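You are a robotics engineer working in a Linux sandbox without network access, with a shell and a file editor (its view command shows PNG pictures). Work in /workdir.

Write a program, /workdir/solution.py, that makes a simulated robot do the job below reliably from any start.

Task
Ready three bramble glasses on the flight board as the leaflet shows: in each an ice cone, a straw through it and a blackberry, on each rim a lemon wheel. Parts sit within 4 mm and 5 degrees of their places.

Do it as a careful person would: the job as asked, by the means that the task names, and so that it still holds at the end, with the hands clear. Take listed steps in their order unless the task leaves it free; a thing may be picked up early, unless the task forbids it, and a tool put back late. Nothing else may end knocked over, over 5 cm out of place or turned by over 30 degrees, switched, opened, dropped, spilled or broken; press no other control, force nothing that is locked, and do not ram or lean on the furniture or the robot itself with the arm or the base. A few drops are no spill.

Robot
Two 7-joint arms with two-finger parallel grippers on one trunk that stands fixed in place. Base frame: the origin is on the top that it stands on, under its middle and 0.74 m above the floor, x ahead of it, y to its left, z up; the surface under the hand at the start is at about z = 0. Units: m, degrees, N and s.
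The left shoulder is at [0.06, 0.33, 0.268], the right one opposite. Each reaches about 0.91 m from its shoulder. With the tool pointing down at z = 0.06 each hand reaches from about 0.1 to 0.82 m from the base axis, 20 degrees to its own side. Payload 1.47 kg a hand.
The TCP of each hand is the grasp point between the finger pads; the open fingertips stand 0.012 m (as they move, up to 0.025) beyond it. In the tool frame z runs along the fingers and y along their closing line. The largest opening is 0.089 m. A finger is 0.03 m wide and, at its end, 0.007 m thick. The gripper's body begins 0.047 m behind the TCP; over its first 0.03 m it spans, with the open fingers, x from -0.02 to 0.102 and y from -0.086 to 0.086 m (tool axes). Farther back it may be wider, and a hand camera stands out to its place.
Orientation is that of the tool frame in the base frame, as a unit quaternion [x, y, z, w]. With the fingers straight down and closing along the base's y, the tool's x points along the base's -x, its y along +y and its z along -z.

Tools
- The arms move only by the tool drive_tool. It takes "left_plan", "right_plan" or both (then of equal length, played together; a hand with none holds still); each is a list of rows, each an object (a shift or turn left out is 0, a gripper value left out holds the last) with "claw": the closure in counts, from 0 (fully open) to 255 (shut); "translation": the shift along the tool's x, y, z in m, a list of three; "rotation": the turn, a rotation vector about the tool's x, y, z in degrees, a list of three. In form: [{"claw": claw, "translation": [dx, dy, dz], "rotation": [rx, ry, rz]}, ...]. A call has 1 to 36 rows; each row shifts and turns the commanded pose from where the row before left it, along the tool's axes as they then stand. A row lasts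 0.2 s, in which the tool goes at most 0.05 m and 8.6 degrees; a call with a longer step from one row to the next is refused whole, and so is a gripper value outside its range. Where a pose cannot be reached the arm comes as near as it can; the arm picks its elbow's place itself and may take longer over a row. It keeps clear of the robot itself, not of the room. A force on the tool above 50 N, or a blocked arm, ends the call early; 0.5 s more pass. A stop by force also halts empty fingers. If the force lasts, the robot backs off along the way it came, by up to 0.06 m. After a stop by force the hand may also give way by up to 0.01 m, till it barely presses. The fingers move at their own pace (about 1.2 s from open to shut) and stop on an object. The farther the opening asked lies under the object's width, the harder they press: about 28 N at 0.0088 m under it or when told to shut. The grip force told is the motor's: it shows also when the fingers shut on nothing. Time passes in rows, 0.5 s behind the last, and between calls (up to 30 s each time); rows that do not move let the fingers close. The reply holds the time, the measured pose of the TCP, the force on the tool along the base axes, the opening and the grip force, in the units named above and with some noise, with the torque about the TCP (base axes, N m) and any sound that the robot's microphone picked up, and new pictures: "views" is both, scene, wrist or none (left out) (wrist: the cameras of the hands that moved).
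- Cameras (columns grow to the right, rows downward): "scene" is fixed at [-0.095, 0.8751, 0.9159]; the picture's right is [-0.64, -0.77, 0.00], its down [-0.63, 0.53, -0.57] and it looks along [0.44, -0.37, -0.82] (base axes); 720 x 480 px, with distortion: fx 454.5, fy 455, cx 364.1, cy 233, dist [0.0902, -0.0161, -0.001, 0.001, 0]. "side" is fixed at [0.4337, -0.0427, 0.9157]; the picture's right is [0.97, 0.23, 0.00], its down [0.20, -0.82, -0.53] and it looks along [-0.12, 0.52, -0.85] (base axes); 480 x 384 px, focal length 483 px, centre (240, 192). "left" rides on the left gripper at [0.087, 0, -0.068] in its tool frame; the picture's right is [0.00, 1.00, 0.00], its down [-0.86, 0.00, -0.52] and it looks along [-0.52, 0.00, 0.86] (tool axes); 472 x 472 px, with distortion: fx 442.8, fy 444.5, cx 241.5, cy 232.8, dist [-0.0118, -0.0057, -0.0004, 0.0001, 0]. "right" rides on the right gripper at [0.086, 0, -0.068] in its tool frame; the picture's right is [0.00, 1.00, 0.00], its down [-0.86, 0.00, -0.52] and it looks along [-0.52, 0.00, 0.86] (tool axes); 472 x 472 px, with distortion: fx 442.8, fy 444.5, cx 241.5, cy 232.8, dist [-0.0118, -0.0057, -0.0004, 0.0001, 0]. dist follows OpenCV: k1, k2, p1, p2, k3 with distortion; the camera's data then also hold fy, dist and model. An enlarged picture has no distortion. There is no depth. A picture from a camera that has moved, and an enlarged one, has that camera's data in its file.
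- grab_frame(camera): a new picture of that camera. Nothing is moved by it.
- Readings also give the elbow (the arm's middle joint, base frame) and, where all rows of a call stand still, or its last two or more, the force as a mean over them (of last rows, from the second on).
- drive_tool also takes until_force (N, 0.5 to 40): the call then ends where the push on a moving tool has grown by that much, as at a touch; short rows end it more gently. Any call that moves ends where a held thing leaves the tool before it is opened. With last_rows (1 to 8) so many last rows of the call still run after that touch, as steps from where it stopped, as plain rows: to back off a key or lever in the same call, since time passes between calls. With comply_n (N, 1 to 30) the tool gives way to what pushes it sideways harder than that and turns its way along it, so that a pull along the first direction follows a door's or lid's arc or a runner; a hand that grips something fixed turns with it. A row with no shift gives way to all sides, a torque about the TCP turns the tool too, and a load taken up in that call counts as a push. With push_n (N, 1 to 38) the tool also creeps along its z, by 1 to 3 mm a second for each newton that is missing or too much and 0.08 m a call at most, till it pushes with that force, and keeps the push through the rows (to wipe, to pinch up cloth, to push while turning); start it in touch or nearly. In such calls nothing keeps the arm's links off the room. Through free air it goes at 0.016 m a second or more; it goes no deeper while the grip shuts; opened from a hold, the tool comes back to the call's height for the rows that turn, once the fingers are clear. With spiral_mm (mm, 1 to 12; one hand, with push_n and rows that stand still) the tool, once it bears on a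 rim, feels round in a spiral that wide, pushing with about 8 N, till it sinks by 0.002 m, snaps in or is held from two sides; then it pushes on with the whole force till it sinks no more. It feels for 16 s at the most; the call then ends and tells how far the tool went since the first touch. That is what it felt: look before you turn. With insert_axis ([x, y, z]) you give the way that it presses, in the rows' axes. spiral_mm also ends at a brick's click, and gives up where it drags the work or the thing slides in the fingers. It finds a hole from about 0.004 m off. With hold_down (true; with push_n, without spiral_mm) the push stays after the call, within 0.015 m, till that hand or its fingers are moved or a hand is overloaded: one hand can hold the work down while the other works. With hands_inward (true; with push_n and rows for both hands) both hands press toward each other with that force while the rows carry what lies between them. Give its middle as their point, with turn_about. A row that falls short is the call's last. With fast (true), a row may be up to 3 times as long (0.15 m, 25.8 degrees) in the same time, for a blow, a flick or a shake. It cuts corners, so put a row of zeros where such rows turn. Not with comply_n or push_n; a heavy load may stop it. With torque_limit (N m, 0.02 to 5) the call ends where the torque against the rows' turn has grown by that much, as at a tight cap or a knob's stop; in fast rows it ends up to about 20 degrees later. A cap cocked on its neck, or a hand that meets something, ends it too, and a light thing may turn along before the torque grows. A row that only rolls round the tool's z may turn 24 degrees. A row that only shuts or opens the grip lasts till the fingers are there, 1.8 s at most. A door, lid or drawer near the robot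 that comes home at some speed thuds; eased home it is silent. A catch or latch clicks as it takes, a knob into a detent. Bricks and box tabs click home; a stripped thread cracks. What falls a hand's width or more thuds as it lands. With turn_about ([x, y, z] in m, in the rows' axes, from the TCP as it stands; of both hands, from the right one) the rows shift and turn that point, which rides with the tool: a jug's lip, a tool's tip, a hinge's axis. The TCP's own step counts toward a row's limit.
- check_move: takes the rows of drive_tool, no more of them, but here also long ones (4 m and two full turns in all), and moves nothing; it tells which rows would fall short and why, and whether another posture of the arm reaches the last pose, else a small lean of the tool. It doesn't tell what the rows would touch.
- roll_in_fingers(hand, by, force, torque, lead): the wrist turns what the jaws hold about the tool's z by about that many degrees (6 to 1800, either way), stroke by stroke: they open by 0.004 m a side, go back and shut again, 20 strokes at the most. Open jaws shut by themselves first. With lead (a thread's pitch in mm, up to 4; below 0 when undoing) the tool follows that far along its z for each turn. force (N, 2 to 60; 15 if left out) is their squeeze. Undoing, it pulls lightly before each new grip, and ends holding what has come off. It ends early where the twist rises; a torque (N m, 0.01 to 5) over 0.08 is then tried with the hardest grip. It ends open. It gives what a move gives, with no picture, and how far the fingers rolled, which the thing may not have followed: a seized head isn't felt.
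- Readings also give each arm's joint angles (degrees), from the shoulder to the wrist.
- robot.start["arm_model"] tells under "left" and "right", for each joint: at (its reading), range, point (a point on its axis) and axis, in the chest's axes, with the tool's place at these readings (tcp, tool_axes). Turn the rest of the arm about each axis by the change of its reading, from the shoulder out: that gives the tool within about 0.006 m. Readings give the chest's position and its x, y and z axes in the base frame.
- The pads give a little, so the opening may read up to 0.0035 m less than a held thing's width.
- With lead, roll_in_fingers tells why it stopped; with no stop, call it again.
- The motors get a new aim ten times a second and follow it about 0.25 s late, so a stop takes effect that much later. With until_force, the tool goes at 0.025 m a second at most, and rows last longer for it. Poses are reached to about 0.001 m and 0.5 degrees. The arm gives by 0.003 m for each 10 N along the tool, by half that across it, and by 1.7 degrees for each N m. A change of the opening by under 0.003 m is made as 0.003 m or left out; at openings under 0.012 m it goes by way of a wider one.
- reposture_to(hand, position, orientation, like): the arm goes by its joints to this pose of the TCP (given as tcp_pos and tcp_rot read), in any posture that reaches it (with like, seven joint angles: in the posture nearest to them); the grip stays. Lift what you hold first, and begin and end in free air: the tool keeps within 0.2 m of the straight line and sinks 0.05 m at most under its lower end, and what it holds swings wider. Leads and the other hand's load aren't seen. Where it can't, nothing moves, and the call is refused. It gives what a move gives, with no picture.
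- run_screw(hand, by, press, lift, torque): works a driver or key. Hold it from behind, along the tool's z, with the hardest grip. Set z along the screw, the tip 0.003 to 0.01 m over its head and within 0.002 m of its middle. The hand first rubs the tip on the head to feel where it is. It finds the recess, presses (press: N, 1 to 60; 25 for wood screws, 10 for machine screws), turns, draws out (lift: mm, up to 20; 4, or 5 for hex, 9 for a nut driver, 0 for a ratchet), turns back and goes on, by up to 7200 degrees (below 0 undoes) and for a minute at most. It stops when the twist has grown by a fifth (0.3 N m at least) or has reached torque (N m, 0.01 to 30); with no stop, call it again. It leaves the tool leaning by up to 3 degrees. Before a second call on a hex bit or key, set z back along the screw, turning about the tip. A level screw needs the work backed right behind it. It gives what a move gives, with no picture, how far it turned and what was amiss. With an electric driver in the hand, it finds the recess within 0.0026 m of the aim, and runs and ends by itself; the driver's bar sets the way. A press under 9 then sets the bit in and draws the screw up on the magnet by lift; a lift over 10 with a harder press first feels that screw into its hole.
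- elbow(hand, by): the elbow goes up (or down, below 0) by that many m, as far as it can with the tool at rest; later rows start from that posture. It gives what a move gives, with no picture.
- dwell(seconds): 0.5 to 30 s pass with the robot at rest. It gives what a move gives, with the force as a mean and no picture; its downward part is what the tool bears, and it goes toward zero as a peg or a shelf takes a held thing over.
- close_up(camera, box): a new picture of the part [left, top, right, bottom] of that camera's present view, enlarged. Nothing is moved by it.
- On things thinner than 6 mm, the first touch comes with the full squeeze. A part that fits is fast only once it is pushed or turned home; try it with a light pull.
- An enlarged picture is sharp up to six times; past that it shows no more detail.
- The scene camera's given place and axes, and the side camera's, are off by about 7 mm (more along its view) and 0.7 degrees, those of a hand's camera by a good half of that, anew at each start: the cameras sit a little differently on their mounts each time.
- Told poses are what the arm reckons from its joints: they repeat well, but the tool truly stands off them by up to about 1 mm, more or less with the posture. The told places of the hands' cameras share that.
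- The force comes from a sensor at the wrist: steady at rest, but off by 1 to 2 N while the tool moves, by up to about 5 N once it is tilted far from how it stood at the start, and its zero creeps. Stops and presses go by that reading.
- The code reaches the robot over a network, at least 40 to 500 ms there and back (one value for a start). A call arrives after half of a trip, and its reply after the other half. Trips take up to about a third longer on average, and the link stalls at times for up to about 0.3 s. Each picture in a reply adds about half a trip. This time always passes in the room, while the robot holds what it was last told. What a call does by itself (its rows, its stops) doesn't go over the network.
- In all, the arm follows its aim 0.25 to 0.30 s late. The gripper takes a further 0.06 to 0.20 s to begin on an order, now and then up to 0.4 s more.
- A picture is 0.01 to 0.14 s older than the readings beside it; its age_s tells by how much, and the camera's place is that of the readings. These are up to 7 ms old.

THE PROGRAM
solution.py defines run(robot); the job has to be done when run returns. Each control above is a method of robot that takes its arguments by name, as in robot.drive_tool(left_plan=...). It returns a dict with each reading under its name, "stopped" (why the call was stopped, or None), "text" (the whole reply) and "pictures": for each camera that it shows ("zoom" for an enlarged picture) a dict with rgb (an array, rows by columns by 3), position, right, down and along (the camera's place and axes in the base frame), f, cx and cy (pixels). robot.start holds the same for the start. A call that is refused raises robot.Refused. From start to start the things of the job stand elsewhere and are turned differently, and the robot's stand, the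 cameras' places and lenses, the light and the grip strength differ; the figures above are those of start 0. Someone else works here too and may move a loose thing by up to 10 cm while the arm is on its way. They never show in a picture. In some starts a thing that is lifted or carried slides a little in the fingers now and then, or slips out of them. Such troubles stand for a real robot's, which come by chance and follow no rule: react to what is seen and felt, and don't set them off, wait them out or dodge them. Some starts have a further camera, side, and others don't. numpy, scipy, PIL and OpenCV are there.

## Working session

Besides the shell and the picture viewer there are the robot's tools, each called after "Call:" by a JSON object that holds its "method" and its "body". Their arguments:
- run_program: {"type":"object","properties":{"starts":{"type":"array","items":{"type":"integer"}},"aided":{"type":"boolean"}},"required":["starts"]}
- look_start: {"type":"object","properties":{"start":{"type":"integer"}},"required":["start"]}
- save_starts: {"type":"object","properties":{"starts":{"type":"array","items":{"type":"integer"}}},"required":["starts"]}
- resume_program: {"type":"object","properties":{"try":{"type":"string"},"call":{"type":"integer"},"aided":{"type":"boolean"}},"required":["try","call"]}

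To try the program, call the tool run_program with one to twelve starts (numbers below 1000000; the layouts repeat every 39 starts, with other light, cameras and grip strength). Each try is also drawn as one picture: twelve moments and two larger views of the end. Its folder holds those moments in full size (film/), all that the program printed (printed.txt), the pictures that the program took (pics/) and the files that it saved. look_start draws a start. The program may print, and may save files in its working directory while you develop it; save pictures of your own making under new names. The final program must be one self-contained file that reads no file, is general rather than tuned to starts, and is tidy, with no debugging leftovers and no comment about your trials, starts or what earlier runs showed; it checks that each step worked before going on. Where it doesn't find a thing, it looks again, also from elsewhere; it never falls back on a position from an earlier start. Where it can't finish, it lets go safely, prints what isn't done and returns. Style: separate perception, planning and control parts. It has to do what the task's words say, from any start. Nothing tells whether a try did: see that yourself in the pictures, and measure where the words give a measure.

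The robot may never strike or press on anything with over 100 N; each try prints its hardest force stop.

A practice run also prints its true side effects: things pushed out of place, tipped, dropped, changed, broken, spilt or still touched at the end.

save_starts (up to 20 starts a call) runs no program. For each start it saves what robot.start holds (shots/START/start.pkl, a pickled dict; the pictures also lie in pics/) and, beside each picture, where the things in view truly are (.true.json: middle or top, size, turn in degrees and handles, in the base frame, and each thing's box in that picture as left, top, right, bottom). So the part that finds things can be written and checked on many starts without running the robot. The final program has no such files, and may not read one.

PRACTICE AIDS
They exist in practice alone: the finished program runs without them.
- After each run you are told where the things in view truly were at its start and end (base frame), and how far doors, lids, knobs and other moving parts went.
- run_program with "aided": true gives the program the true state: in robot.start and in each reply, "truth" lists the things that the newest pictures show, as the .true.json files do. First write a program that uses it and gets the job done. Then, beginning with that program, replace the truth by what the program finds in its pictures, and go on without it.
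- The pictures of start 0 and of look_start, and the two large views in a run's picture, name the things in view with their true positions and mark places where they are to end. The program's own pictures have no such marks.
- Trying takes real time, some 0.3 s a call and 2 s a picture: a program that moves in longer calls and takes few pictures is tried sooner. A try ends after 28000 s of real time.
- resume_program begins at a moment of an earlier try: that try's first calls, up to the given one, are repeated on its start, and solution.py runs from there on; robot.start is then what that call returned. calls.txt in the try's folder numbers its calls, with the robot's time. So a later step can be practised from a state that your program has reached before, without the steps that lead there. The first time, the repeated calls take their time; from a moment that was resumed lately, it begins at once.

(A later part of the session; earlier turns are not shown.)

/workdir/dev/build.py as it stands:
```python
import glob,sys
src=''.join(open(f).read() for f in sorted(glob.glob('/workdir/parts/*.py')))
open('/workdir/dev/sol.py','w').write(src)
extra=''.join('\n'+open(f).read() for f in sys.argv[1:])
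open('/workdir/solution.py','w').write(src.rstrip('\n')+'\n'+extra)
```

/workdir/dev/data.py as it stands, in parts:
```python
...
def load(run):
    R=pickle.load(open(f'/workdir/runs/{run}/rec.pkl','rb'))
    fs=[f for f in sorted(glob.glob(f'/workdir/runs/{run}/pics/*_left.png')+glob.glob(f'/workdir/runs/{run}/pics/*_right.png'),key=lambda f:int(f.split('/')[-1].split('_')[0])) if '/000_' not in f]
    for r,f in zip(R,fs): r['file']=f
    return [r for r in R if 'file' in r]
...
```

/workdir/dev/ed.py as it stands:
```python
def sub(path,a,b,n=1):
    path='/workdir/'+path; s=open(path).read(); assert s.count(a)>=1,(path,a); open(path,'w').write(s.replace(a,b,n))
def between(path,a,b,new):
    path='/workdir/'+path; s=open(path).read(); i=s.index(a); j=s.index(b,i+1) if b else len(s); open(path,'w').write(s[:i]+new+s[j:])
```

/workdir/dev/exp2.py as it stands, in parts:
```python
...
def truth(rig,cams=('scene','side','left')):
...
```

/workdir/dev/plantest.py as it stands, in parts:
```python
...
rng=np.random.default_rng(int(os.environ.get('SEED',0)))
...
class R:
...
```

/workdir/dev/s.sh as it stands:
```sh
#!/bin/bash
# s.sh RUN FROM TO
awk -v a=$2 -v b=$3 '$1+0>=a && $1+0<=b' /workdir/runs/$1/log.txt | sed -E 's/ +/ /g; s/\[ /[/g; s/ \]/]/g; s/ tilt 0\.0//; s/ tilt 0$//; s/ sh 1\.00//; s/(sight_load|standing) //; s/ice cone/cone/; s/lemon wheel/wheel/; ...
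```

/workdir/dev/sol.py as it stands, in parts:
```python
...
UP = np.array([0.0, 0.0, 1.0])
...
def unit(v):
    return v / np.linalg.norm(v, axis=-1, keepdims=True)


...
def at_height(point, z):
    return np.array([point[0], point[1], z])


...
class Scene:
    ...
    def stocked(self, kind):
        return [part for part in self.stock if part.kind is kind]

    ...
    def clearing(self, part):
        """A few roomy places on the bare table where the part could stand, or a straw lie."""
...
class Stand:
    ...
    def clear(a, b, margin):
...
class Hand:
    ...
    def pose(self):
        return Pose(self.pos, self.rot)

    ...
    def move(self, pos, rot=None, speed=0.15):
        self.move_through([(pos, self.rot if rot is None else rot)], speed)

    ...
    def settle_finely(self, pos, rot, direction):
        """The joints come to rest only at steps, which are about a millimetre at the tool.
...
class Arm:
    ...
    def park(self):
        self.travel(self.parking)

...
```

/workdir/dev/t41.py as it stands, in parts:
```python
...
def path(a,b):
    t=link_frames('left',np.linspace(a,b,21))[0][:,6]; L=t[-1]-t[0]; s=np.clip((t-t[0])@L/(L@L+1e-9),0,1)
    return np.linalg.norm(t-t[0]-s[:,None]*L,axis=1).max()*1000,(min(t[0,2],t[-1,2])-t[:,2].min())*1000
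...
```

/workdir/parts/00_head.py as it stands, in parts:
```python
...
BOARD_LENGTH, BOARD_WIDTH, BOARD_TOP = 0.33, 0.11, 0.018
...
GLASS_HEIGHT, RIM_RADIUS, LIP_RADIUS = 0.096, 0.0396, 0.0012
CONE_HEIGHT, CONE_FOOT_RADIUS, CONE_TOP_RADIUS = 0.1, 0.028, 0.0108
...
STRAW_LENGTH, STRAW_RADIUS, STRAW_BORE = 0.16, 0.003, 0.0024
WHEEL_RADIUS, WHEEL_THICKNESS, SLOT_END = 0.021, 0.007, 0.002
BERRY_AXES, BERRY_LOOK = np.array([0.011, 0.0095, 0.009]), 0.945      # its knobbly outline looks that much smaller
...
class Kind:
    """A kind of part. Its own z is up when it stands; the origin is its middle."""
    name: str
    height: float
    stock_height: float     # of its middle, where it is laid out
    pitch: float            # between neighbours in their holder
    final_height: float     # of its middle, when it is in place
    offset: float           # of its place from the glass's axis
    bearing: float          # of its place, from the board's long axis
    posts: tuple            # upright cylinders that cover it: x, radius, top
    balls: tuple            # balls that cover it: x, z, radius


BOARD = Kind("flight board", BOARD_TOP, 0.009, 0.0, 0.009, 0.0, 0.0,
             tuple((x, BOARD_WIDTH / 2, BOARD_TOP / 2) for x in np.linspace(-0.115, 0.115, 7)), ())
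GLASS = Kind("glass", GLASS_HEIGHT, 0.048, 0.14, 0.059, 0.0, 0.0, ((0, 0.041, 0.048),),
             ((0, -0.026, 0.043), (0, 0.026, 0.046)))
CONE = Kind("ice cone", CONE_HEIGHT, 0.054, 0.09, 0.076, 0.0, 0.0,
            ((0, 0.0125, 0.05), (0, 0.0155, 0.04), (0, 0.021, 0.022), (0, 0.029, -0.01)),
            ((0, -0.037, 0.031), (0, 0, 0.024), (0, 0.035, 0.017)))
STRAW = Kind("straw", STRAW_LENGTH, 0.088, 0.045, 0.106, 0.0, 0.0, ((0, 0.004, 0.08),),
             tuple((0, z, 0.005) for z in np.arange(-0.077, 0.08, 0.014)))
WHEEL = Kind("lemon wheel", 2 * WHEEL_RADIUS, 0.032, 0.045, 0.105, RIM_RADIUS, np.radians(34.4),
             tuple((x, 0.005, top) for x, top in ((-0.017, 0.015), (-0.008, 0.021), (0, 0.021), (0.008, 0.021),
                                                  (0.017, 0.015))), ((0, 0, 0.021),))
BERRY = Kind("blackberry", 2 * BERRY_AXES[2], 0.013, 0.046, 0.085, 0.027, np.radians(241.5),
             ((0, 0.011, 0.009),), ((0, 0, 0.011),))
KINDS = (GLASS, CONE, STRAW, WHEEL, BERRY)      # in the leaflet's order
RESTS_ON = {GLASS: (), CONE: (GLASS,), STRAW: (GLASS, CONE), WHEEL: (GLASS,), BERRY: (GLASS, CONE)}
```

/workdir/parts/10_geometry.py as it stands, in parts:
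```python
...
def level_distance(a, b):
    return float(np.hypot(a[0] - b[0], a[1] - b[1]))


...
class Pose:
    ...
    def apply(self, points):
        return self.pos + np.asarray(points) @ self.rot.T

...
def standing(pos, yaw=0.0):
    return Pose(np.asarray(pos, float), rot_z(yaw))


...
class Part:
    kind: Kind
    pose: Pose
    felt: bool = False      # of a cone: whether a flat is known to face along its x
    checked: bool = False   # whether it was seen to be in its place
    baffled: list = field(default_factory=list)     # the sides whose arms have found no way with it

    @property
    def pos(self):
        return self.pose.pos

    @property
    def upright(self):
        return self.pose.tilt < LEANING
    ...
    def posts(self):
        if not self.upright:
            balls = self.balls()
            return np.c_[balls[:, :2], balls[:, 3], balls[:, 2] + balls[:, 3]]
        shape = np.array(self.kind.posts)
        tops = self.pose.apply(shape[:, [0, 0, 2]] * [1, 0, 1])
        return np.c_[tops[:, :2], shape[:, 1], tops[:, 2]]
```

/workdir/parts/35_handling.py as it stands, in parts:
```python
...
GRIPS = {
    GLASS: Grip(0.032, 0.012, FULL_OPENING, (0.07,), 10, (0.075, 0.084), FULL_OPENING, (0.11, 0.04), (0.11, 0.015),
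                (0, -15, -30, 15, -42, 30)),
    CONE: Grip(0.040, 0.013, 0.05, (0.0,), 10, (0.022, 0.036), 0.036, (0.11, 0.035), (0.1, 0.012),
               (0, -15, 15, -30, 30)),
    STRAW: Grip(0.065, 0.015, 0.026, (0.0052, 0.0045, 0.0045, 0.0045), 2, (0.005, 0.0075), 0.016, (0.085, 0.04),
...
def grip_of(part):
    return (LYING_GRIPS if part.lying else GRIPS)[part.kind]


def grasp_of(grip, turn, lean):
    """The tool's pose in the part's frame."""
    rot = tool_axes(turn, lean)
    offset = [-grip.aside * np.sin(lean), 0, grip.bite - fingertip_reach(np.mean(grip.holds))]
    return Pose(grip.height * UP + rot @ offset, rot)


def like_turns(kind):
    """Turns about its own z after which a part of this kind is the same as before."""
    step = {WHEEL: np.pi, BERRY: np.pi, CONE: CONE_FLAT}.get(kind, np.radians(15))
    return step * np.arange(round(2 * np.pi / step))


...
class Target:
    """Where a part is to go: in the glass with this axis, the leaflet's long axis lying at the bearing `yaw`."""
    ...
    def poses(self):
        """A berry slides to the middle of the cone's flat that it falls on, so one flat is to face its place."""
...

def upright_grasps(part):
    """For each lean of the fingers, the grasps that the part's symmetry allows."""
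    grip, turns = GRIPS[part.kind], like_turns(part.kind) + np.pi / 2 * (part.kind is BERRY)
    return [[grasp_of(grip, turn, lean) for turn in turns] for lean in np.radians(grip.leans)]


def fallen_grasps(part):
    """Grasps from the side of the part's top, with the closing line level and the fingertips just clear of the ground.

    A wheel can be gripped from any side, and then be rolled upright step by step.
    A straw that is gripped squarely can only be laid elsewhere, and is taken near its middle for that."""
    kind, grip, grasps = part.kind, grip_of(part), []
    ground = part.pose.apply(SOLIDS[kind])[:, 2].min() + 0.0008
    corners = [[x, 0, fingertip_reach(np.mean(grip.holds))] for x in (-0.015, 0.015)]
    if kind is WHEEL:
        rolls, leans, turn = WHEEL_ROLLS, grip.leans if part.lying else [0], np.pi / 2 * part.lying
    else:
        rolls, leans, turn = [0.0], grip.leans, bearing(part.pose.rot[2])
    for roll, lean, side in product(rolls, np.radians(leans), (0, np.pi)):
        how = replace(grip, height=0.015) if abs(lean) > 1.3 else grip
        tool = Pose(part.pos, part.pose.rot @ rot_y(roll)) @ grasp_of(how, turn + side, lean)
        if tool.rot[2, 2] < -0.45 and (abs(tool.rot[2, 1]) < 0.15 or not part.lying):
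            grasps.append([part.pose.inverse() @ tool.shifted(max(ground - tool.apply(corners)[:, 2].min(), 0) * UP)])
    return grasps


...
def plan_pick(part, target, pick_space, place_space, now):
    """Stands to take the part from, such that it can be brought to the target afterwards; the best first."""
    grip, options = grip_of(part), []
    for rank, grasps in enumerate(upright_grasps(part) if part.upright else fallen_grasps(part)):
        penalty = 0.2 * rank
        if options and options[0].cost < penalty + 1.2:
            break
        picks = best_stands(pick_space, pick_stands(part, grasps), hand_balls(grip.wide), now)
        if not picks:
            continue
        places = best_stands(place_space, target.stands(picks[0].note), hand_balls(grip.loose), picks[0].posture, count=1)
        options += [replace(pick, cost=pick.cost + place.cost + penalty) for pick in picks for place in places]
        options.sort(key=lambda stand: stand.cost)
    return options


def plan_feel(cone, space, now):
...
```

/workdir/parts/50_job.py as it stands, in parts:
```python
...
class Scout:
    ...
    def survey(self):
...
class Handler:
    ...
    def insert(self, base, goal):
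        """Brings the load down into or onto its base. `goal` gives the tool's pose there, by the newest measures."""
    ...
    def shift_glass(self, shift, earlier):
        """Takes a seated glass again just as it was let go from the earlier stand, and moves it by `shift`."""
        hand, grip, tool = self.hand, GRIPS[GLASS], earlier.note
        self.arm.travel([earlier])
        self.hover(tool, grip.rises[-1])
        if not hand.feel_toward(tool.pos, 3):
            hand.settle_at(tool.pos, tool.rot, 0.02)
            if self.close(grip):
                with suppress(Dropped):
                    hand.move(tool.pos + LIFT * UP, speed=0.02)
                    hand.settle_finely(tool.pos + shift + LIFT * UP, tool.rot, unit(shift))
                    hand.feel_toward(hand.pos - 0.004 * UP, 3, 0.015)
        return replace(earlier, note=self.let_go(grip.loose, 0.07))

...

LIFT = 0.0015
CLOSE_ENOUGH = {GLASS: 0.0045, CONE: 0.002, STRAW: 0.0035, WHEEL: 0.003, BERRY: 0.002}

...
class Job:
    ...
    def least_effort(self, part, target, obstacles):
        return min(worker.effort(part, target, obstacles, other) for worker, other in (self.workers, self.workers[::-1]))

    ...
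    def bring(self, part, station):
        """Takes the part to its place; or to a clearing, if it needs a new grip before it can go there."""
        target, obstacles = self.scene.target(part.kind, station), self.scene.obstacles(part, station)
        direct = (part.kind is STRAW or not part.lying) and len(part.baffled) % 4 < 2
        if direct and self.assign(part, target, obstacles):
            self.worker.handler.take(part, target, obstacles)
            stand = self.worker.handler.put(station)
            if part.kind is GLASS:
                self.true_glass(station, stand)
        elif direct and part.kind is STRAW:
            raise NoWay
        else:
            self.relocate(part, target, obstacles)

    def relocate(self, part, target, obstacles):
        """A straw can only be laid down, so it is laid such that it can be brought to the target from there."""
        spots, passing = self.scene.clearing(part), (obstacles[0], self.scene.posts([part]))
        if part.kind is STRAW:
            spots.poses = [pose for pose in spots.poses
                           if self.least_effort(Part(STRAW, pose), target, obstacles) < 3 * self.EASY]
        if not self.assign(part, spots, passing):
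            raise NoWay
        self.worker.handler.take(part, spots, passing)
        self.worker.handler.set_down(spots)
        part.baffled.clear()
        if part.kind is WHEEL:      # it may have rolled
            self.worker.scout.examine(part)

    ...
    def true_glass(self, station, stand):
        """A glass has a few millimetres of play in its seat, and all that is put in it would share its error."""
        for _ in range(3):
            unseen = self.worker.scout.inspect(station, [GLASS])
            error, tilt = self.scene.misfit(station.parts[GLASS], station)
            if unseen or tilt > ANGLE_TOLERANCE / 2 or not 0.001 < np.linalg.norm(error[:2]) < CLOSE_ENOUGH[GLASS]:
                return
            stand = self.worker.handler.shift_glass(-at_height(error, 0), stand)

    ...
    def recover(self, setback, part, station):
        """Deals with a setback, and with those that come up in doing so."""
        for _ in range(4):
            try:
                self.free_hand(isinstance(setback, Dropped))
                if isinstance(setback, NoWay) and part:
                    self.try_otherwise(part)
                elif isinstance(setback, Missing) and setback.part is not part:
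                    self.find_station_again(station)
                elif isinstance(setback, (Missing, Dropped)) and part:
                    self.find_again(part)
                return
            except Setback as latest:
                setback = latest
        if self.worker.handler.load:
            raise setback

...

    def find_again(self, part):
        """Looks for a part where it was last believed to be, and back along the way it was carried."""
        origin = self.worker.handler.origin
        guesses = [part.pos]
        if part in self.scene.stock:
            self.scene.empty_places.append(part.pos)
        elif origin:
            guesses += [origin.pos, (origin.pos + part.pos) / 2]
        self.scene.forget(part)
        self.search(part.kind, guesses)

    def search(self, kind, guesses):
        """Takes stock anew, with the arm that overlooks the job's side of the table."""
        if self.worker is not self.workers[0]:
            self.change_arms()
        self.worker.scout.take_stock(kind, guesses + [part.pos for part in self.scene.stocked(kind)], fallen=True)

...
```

```bash
cd /workdir && python3 - <<'E'
import sys; sys.path.insert(0,'/workdir/dev')
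from ed import *
J='parts/50_job.py'
sub(J,'LIFT = 0.0015\n','')
sub(J,'''                    hand.move(tool.pos + LIFT * UP, speed=0.02)
                    hand.settle_finely(tool.pos + shift + LIFT * UP, tool.rot, unit(shift))
''','''                    hand.move(tool.pos + 0.0015 * UP, speed=0.02)
                    hand.settle_finely(tool.pos + 0.0015 * UP + shift, tool.rot, unit(shift))
''')
sub(J,'shift_glass(-at_height(error, 0), stand)','shift_glass(-0.8 * at_height(error, 0), stand)')
E
python3 dev/build.py dev/debug.py; dev/s.sh 061_start61 969 1216 140 | grep -E "EXAM|TRUE|stock|examine" | cut -c1-135 | head -40; cat parts/25_fallen.py
```

```text
 980 EXAMINED False [116.2 252.2 8.5] tilt 0 
 995 v187 examine fallen berry q 0.00 sh 0.00 UNC moved [0. 0. 0.] ERR [51.3 -11.8 -63.6] tilt 18 yaw -53
 995 EXAMINED False [194.3 81.2 21.4] tilt 0 
1000 v189 examine fallen berry q 0.00 sh 0.00 UNC moved [0. 0. 0.] ERR [48.5 8.2 -78.5] tilt 25 yaw 21
1000 EXAMINED False [153.5 207.2 8.5] tilt 0 
1007 v191 examine fallen berry q 0.16 sh 0.88 UNC moved [-3.2 -3.3 2.6] ERR [-21.3 -13.3 -49.4] tilt 18 yaw -66
1007 EXAMINED False [121.7 79.7 35.6] tilt 0 
1022 v197 examine fallen berry q 0.03 UNC moved [1.7 0.3 0.] ERR [-18.9 30.4 -76.5] tilt 18 yaw 78
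1022 EXAMINED False [124.1 123.4 8.5] tilt 0 
1027 stock berry [[206.0, -96.0, 9.0]]
1027 TRUE berry ['[105 199 87] 25', '[143 93 85] 18', '[205 -96 8] 62']
1048 stock berry [[206.0, -96.0, 9.0]]
1048 TRUE berry ['[105 199 87] 25', '[143 93 85] 18', '[205 -96 8] 62']
1069 stock berry [[206.0, -96.0, 9.0]]
1069 TRUE berry ['[105 199 87] 25', '[143 93 85] 18', '[205 -96 8] 62']
1090 stock berry [[206.0, -96.0, 9.0]]
1090 TRUE berry ['[105 199 87] 25', '[143 93 85] 18', '[205 -96 8] 62']
1111 stock berry [[206.0, -96.0, 9.0]]
1111 TRUE berry ['[105 199 87] 25', '[143 93 85] 18', '[205 -96 8] 62']
1132 stock berry [[206.0, -97.0, 9.0]]
1132 TRUE berry ['[105 199 87] 25', '[143 93 85] 18', '[205 -96 8] 62']
1153 stock berry [[206.0, -96.0, 9.0]]
1153 TRUE berry ['[105 199 87] 25', '[143 93 85] 18', '[205 -96 8] 62']
1174 stock berry [[205.0, -96.0, 9.0]]
1174 TRUE berry ['[105 199 87] 25', '[143 93 85] 18', '[205 -96 8] 62']
1195 stock berry [[206.0, -96.0, 9.0]]
1195 TRUE berry ['[105 199 87] 25', '[143 93 85] 18', '[205 -96 8] 62']
1216 stock berry [[206.0, -96.0, 9.0]]
1216 TRUE berry ['[105 199 87] 25', '[143 93 85] 18', '[205 -96 8] 62']
# ======================================================================================
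# Perception: parts that have fallen
# ======================================================================================

def blurred(image, width):
    return np.where(np.isfinite(image), cv2.GaussianBlur(np.nan_to_num(image), (0, 0), width), np.nan)


def spots_in(image, width):
    """What is left of the image when all that is `width` pixels wide or more is taken away."""
    return image - cv2.morphologyEx(np.nan_to_num(image), cv2.MORPH_OPEN, np.ones((width, width), np.uint8))


def dark_spots(view, width, low, high):
    return ramp(spots_in(6 - view.channel("light"), width), low, high)


def flanks(half_widths, heights):
    """Points on both sides of a part's axis."""
    return np.array([[0, side * y, z] for y, z in np.broadcast(half_widths, heights) for side in (-1, 1)])


def attitudes(tilts, step, turn=rot_y):
    return np.array([rot_z(yaw) @ turn(tilt) for tilt in np.radians(tilts)
                     for yaw in np.linspace(0, 2 * np.pi, int(360 / step * max(np.sin(tilt), 0.5)), False)])


@dataclass(frozen=True)
class Clue:
    """How a fallen part shows: `image` is high at the points `on` and low at each set of points in `off`."""
    kind: Kind
    image: callable
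    on: np.ndarray
    off: tuple
    heights: tuple      # that its middle may have
    turns: np.ndarray   # that it may have


AXIS = np.linspace(-1, 1, 9)
CLUES = (
    Clue(GLASS, lambda view: blurred(dark_spots(view, 5, 0.02, 0.12), 3),
         np.vstack([flanks(0.035, 0.03 * AXIS - 0.015), circle(0.031, -0.04, 16)]),
         (np.vstack([flanks(0.048, 0.04 * AXIS), flanks(0.015, 0.012 + 0.015 * AXIS)]),), (0.039,), attitudes([87], 8)),
    Clue(CONE, lambda view: blurred(view.channel("pale"), 2), flanks(0.015 - 0.008 * AXIS, 0.046 * AXIS),
         (flanks(0.027 - 0.009 * AXIS, 0.055 * AXIS),), (0.02, 0.028, 0.036), attitudes([101], 8)),
    Clue(STRAW, lambda view: blurred(spots_in(view.channel("purple"), 17), 2), 0.078 * AXIS[:, None] * UP,
         (np.array([-0.09 * UP, 0.09 * UP]),), np.arange(0.003, 0.13, 0.004), attitudes(np.arange(90, 0, -5), 3)),
    Clue(WHEEL, lambda view: blurred(view.channel("yellow"), 2), on_wheel(0.018, 12), (on_wheel(0.028, 8),),
         np.arange(0.012, 0.045, 0.004), attitudes([0, 20, 40], 15, rot_x)),
    Clue(WHEEL, lambda view: blurred(ramp(view.channel("light") - np.nanmedian(view.channel("light")), -0.2, 0.5), 1.5),
         np.vstack([on_wheel(0.017, 9, 0.003), on_wheel(0.009, 5, 0.003)]),
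         (on_wheel(0.026, 12), [0, 0.003, -0.01] + 0.006 * AXIS[::2, None] * UP), (0.004, 0.009), attitudes([90], 10, rot_x)),
    Clue(BERRY, lambda view: blurred(dark_spots(view, 45, 0.3, 1.2), 1.5), circle(0.006, 0, 8), (circle(0.015, 0, 12),),
         np.arange(0.008, 0.036, 0.004), attitudes([0], 60)))

# How a part can rest on the bare table: which of its axes has what angle to the vertical, and its middle's height.
RESTS = {GLASS: ((2, 87, 0.0385),), CONE: ((2, 99.8, 0.0191),), STRAW: ((2, 90, STRAW_RADIUS),), BERRY: ((2, 0, 0.0085),),
         WHEEL: ((1, 0, WHEEL_THICKNESS / 2), (1, 90, WHEEL_RADIUS))}


def least_fallen_quality(part):
    return {GLASS: 0.22, CONE: 0.38, STRAW: 0.5, WHEEL: 0.48 if part.lying else 0.3, BERRY: 0.45}[part.kind]


def search_fallen(clue, views, cells):
    """The poses that suit the clue best, well apart from each other."""
    images = [clue.image(view) for view in views]

    def mean_at(points):
        values = [np.nan_to_num(sample(image, view.project(points)), nan=0.1) for view, image in zip(views, images)]
        return (np.min(values, 0) + np.mean(values, 0)).mean(-1) / 2

    def score(turn):
        on, *off = (mean_at(middles[:, None] + points @ turn.T) for points in (clue.on, *clue.off))
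        return on - np.max(off, 0) - (middles[:, 2] + (SOLIDS[clue.kind] @ turn[2]).min() < -0.004)

    layers = [np.c_[cells, np.full(len(cells), z)] for z in clue.heights]
    core = circle(np.abs(clue.on[:, :2]).max() / 2, 0, 4)
    middles = np.vstack([layer[mean_at(layer[:, None] + core) > 0.3 * (clue.kind is not GLASS) - 0.01] for layer in layers])
    middles = np.random.default_rng(0).permutation(middles)[:2000000 // len(clue.turns)]
    scores, found = np.array([score(turn) for turn in clue.turns]) if len(middles) else np.zeros(1), []
    while len(found) < 8 and scores.max() > 0.15:
        turn, middle = np.unravel_index(scores.argmax(), scores.shape)
        found.append(Pose(middles[middle], clue.turns[turn]))
        scores[:, np.linalg.norm(middles - middles[middle], axis=1) < APART[clue.kind]] = 0
    return found


def fit_fallen(part, views):
    """Fits a part that may lie or lean in any way. A rest on the bare table is preferred if it fits as well."""
    kind, pose = part.kind, part.pose
    for share in (1, 0.5):
        turn = share * {STRAW: 0.03, WHEEL: 0.15, BERRY: 0.5}.get(kind, 0.07)
        swivels = [swivel(axis, turn) for axis in pose.rot.T[{WHEEL: [0, 2], BERRY: [2]}.get(kind, [0, 1])]]
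        best = fit_outline(TRACES[kind], views, pose, on_table(0.002 * share) + [slide(UP, 0.003 * share)] + swivels, 5)
        pose = best.pose
    for index, angle, height in RESTS[kind]:
        axis = pose.rot[:, index]
        change = np.arccos(np.clip(axis[2], -1, 1)) - np.radians(angle if axis[2] > -0.7 else 180)
        if abs(change) < 0.4 and abs(pose.pos[2] - height) < 0.007:
            rest = Pose(at_height(pose.pos, height), matrix_of(change * unit(np.cross(axis, UP) + 1e-9)) @ pose.rot)
            fit = fit_standing(Part(kind, rest), views, 0.001)
            best = fit if fit.quality > 0.85 * best.quality else best
    return best


def find_fallen(kind, views, grid, room):
    """The parts of one kind that seem to lie or lean on the grid, the plainest first."""
    cells = grid.places(np.argwhere(np.ones(grid.shape)))
    fits = [fit_fallen(Part(kind, pose), views) for clue in CLUES if clue.kind is kind
            for pose in search_fallen(clue, views, cells[room.admits(cells.T, 0.02)])]
    return [Part(kind, fit.pose) for fit in sorted(fits, key=lambda fit: -fit.quality)
            if fit.quality > 0.8 * least_fallen_quality(Part(kind, fit.pose)) and fit.shown > 0.5]


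def with_slot(pose, views):
    """A wheel's pose, turned about its axis to where the pictures show the slot."""
    turns, contrast = rot_y(np.radians(np.arange(0.0, 360, 2))), 0
    for view in views:
        facing = unit(view.eye().pos - pose.pos) @ pose.rot[:, 1]
        strips = np.array([[[x, np.sign(facing) * WHEEL_THICKNESS / 2, -r] for r in np.linspace(0.003, 0.016, 10)]
                           for x in (-0.0045, -0.003, -0.0015, 0.0015, 0.003, 0.0045)])
        pixels = view.project(pose.apply(np.einsum("tij,srj->stri", turns, strips)))
        values = np.stack([sample(view.channel(name), pixels) for name in ("grey", "gold")], -1).reshape(3, 2, -1, 10, 2)
        left, middle, right = np.nan_to_num(values.mean(1))
        contrast += abs(facing) * np.minimum(*(np.linalg.norm(middle - side, axis=2).mean(1) for side in (left, right)))
    return Pose(pose.pos, pose.rot @ turns[np.argmax(contrast)])
```

```bash
cd /workdir && dev/s.sh 061_start61 1022 1050 150 | grep -v OFFP; dev/s.sh 061_start43 1100 1122 150 | grep -v OFFP | head -20
```

```text
1022 v197 examine fallen berry q 0.03 UNC moved [1.7 0.3 0.] ERR [-18.9 30.4 -76.5] tilt 18 yaw 78
1022 EXAMINED False [124.1 123.4 8.5] tilt 0 
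1027 v199 find_loose berry q 0.62 moved [-0.8 0.2 0.] ERR [0.8 -0.1 1.] tilt 62 yaw 0
1027 v199 find_loose berry q 0.25 sh 0.50 UNC moved [-0.7 0.2 0.] ERR [-139.7 -81.1 -72.] tilt 18 yaw 12
1027 stock berry [[206.0, -96.0, 9.0]]
1027 TRUE berry ['[105 199 87] 25', '[143 93 85] 18', '[205 -96 8] 62']
1027 eff left 4.1
1027 eff right 6.3
1030 travel cost 4.1 approach
1034 v200 approach berry q 0.54 moved [-0.5 -0.3 0.] ERR [0.2 -0.4 1.] tilt 62 yaw 5
1038 v201 approach berry q 0.42 moved [-0.1 -0.6 0.] ERR [0.2 -1. 1.] tilt 62 yaw -8
1042 feel True [-0.1 -0.7 8.5] [0.8 0.5 0.3] lean 15
1042 SETBACK in take Missing a berry was not found
1042 SETBACK in bring Missing a berry was not found
1048 v203 find_loose berry q 0.62 moved [-0.6 0.6 0.] ERR [0.6 -0.1 1.] tilt 62 yaw -2
1048 stock berry [[206.0, -96.0, 9.0]]
1048 TRUE berry ['[105 199 87] 25', '[143 93 85] 18', '[205 -96 8] 62']
1048 eff left 4.4
1048 eff right 6.5
1104 v229 shift_cone cone q 0.54 sh 0.62 moved [0.1 -0. 0.] ERR [-0. 0.1 -0.3]
1105 feel False [-0.3 0. -0.2] [-1.1 -0.3 -0.2] lean -0
1108 fine -0.02 [-0.3 -0.1 -0.2]
1109 closed 22.8 mm 16.2 N lean -0
1110 v230 learn_skew gripped cone q 0.48 sh 0.90 moved [0.3 0.6 -0.] ERR [0.3 -0.2 -0.3]
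1118 v232 inspect freely glass q 0.71 sh 0.88 moved [-0.3 -0. 0.3] ERR [0.2 -0.1 0.3]
1118 v232 inspect freely cone q 0.54 sh 0.60 moved [-0.6 0.9 0.1] ERR [-0.6 0. -0.2]
1118 v232 inspect freely berry q 0.59 sh 0.88 moved [-0.2 0.3 -3.6] tilt 15.0 ERR [0.2 0.1 0.4] tilt 35 yaw -2
1118 MISFIT cone [0.2 -0.8 -0.4] 0 berry [-0. -0.2 1.2] 15 
1118 == berry 1 t=1480
1118 eff left inf
1118 eff right inf
1118 eff left inf
1118 eff right inf
1118 SETBACK in bring NoWay the arm finds no way there
1120 eff left inf
1120 eff right inf
1120 eff left inf
1120 eff right inf
1120 SETBACK in bring NoWay the arm finds no way there
```

```bash
cd /workdir && cat > /tmp/e5.py <<'E'
import sys; sys.path.insert(0,'/workdir/dev')
from ed import *
H='parts/00_head.py'
sub(H,'# upright cylinders that cover it: x, radius, top','# upright cylinders that cover it: x, y, radius, top')
between(H,'BOARD = Kind(','KINDS = (','''BOARD = Kind("flight board", BOARD_TOP, 0.009, 0.0, 0.009, 0.0, 0.0,
             tuple((x, 0, BOARD_WIDTH / 2, BOARD_TOP / 2) for x in np.linspace(-0.112, 0.112, 9))
             + tuple((x * (BOARD_LENGTH / 2 - inset), y * (BOARD_WIDTH / 2 - inset), inset + 0.002, BOARD_TOP / 2)
                     for x, y, inset in product((-1, 1), (-1, 1), (0.008, 0.024))), ())
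GLASS = Kind("glass", GLASS_HEIGHT, 0.048, 0.14, 0.059, 0.0, 0.0, ((0, 0, 0.041, 0.048),),
             ((0, -0.026, 0.043), (0, 0.026, 0.046)))
CONE = Kind("ice cone", CONE_HEIGHT, 0.054, 0.09, 0.076, 0.0, 0.0,
            ((0, 0, 0.0125, 0.05), (0, 0, 0.0155, 0.04), (0, 0, 0.021, 0.022), (0, 0, 0.029, -0.01)),
            ((0, -0.037, 0.031), (0, 0, 0.024), (0, 0.035, 0.017)))
STRAW = Kind("straw", STRAW_LENGTH, 0.088, 0.045, 0.106, 0.0, 0.0, ((0, 0, 0.004, 0.08),),
             tuple((0, z, 0.005) for z in np.arange(-0.077, 0.08, 0.014)))
WHEEL = Kind("lemon wheel", 2 * WHEEL_RADIUS, 0.032, 0.045, 0.105, RIM_RADIUS, np.radians(34.4),
             tuple((x, 0, 0.005, 0.021 if abs(x) < 0.01 else 0.015) for x in (-0.017, -0.008, 0, 0.008, 0.017)),
             ((0, 0, 0.021),))
BERRY = Kind("blackberry", 2 * BERRY_AXES[2], 0.013, 0.046, 0.085, 0.027, np.radians(241.5),
             ((0, 0, 0.011, 0.009),), ((0, 0, 0.011),))
''')
G='parts/10_geometry.py'
sub(G,'''        tops = self.pose.apply(shape[:, [0, 0, 2]] * [1, 0, 1])
        return np.c_[tops[:, :2], shape[:, 1], tops[:, 2]]''','''        tops = self.pose.apply(shape[:, [0, 1, 3]])
        return np.c_[tops[:, :2], shape[:, 2], tops[:, 2]]''')
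sub(G,'''    baffled: list =''','''    misses: int = 0         # how often the fingers have gone for it in vain
    baffled: list =''')
P='parts/35_handling.py'
between(P,'def upright_grasps(part):','def fallen_grasps','''def upright_grasps(part, in_passing=False):
    """For each lean of the fingers, the grasps that the part's symmetry allows.

    A berry is taken by its ends; if it is only to be set down elsewhere, any way will do."""
    grip, turns = GRIPS[part.kind], like_turns(part.kind) + np.pi / 2 * (part.kind is BERRY)
    leans = grip.leans
    if part.kind is BERRY and in_passing:
        turns, leans = like_turns(GLASS), leans + (60, -60)
    return [[grasp_of(grip, turn, lean) for turn in turns] for lean in np.radians(leans)]


''')
sub(P,'''    for rank, grasps in enumerate(upright_grasps(part) if part.upright else fallen_grasps(part)):
''','''    choices = upright_grasps(part, isinstance(target, Spots)) if part.upright else fallen_grasps(part)
    for rank, grasps in enumerate(choices):
''')
sub(P,'''the best first."""
    grip, options = grip_of(part), []''','''the best first.

    After a miss, another one comes first."""
    grip, options = grip_of(part), []''')
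sub(P,'''        if options and options[0].cost < penalty + 1.2:''','''        if len(options) > part.misses and options[0].cost < penalty + 1.2:''')
sub(P,'''        options.sort(key=lambda stand: stand.cost)
    return options
''','''        options.sort(key=lambda stand: stand.cost)
    first = part.misses % max(len(options), 1)
    return options[first:] + options[:first]
''')
J='parts/50_job.py'
sub(J,'''        direct = (part.kind is STRAW or not part.lying) and len(part.baffled) % 4 < 2
''','''        troubles = len(part.baffled) + part.misses * (part.kind is BERRY)
        direct = (part.kind is STRAW or not part.lying) and troubles % 4 < 2
''')
sub(J,'''        part.baffled.clear()
''','''        part.baffled, part.misses = [], 0
''')
sub(J,'''                    self.find_again(part)
''','''                    self.find_again(part, isinstance(setback, Missing))
''')
sub(J,'''    def find_again(self, part):
        """Looks for a part where it was last believed to be, and back along the way it was carried."""''','''    def find_again(self, part, missed):
        """Looks for a part where it was last believed to be, and back along the way it was carried."""''')
sub(J,'''        self.search(part.kind, guesses)

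''','''        self.search(part.kind, guesses)
        for found in self.scene.stocked(part.kind):
            if level_distance(found.pos, part.pos) < 0.005:
                found.misses = part.misses + missed

''')
E
python3 /tmp/e5.py; python3 dev/build.py dev/debug.py; grep -n "\.posts\b" parts/*.py | grep -v "posts(" | head; dev/s.sh 061_start73 94 107 150 | grep -v OFFP; cat > dev/t43.py <<'E'
import sys; sys.argv=sys.argv[:1]
exec(open('/workdir/dev/plantest.py').read())
# where on a loaded board can a fallen berry be taken from?
for s in (4,22,7):
    T=truth(s); R.start=pickle.load(open(f'shots/{s}/start.pkl','rb')); EV=[]; j=Job(R); j.idle.arm.park(); j.worker.scout.survey(); sc=j.scene; sc.stock=[]
    for st in sc.stations:
        for k in KINDS[:4]: st.parts[k]=Part(k,Target(k,st.seat,sc.yaw).poses()[0])
    out=[]
    for v in (0,.015,.03,.042,.066,.08):
        row=''
        for u,sg in ((.055,1),(.055,-1),(.03,1),(.03,-1),(.0,1),(.0,-1),(.155,1),(.155,-1),(.18,1)):
            if min(np.hypot(u-c,v) for c in (0,.11))<.046: row+=' '; continue
            z=.027 if v<.055 and u<.165 else .009
            b=Part(BERRY,standing(at_height(sc.board.pose.apply([u,sg*v,0]),z),rng.uniform(0,3))); sc.stock=[b]; P=sc.posts([b])
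            row+='+' if j.least_effort(b,sc.clearing(b),(P,P))<99 else '-'
        out.append(row)
    print(s,out,flush=True)
E
timeout 570 python3 dev/t43.py
```

```text
parts/10_geometry.py:129:        shape = np.array(self.kind.posts)
parts/30_planning.py:170:        return np.minimum(gap, post_gaps(centres, radii, self.posts)) if len(self.posts) else gap
 94 v36 find_loose glass q 0.70 moved [-0. -0. 0.] ERR [0. 1.1 0.]
 94 stock glass [[172.0, 21.0, 48.0], [333.0, 320.0, 48.0], [296.0, 460.0, 48.0]]
 94 TRUE glass ['[171 21 48] 0', '[333 319 48] 0', '[296 459 48] 0']
 94 eff left 1.8
 102 v37 approach glass q 0.68 moved [0.5 -0.5 0.] ERR [0.9 -0.3 0.]
 106 v38 approach glass q 0.03 sh 0.84 UNC moved [1.5 -1. 0.] ERR [-39.5 49.7 0.]
 106 SETBACK in take Missing a glass was not found
 106 SETBACK in bring Missing a glass was not found
4 ['--      +', '--    --+', '--    -++', '----  -+-', '-+-+++-+-', '++++++-+-']
22 ['--      -', '--    ---', '--    ---', '----  ---', '-+-+---+-', '++-+-+++-']
7 ['--      +', '--    ---', '--    +++', '---+  +++', '------+++', '+++++++++']
```

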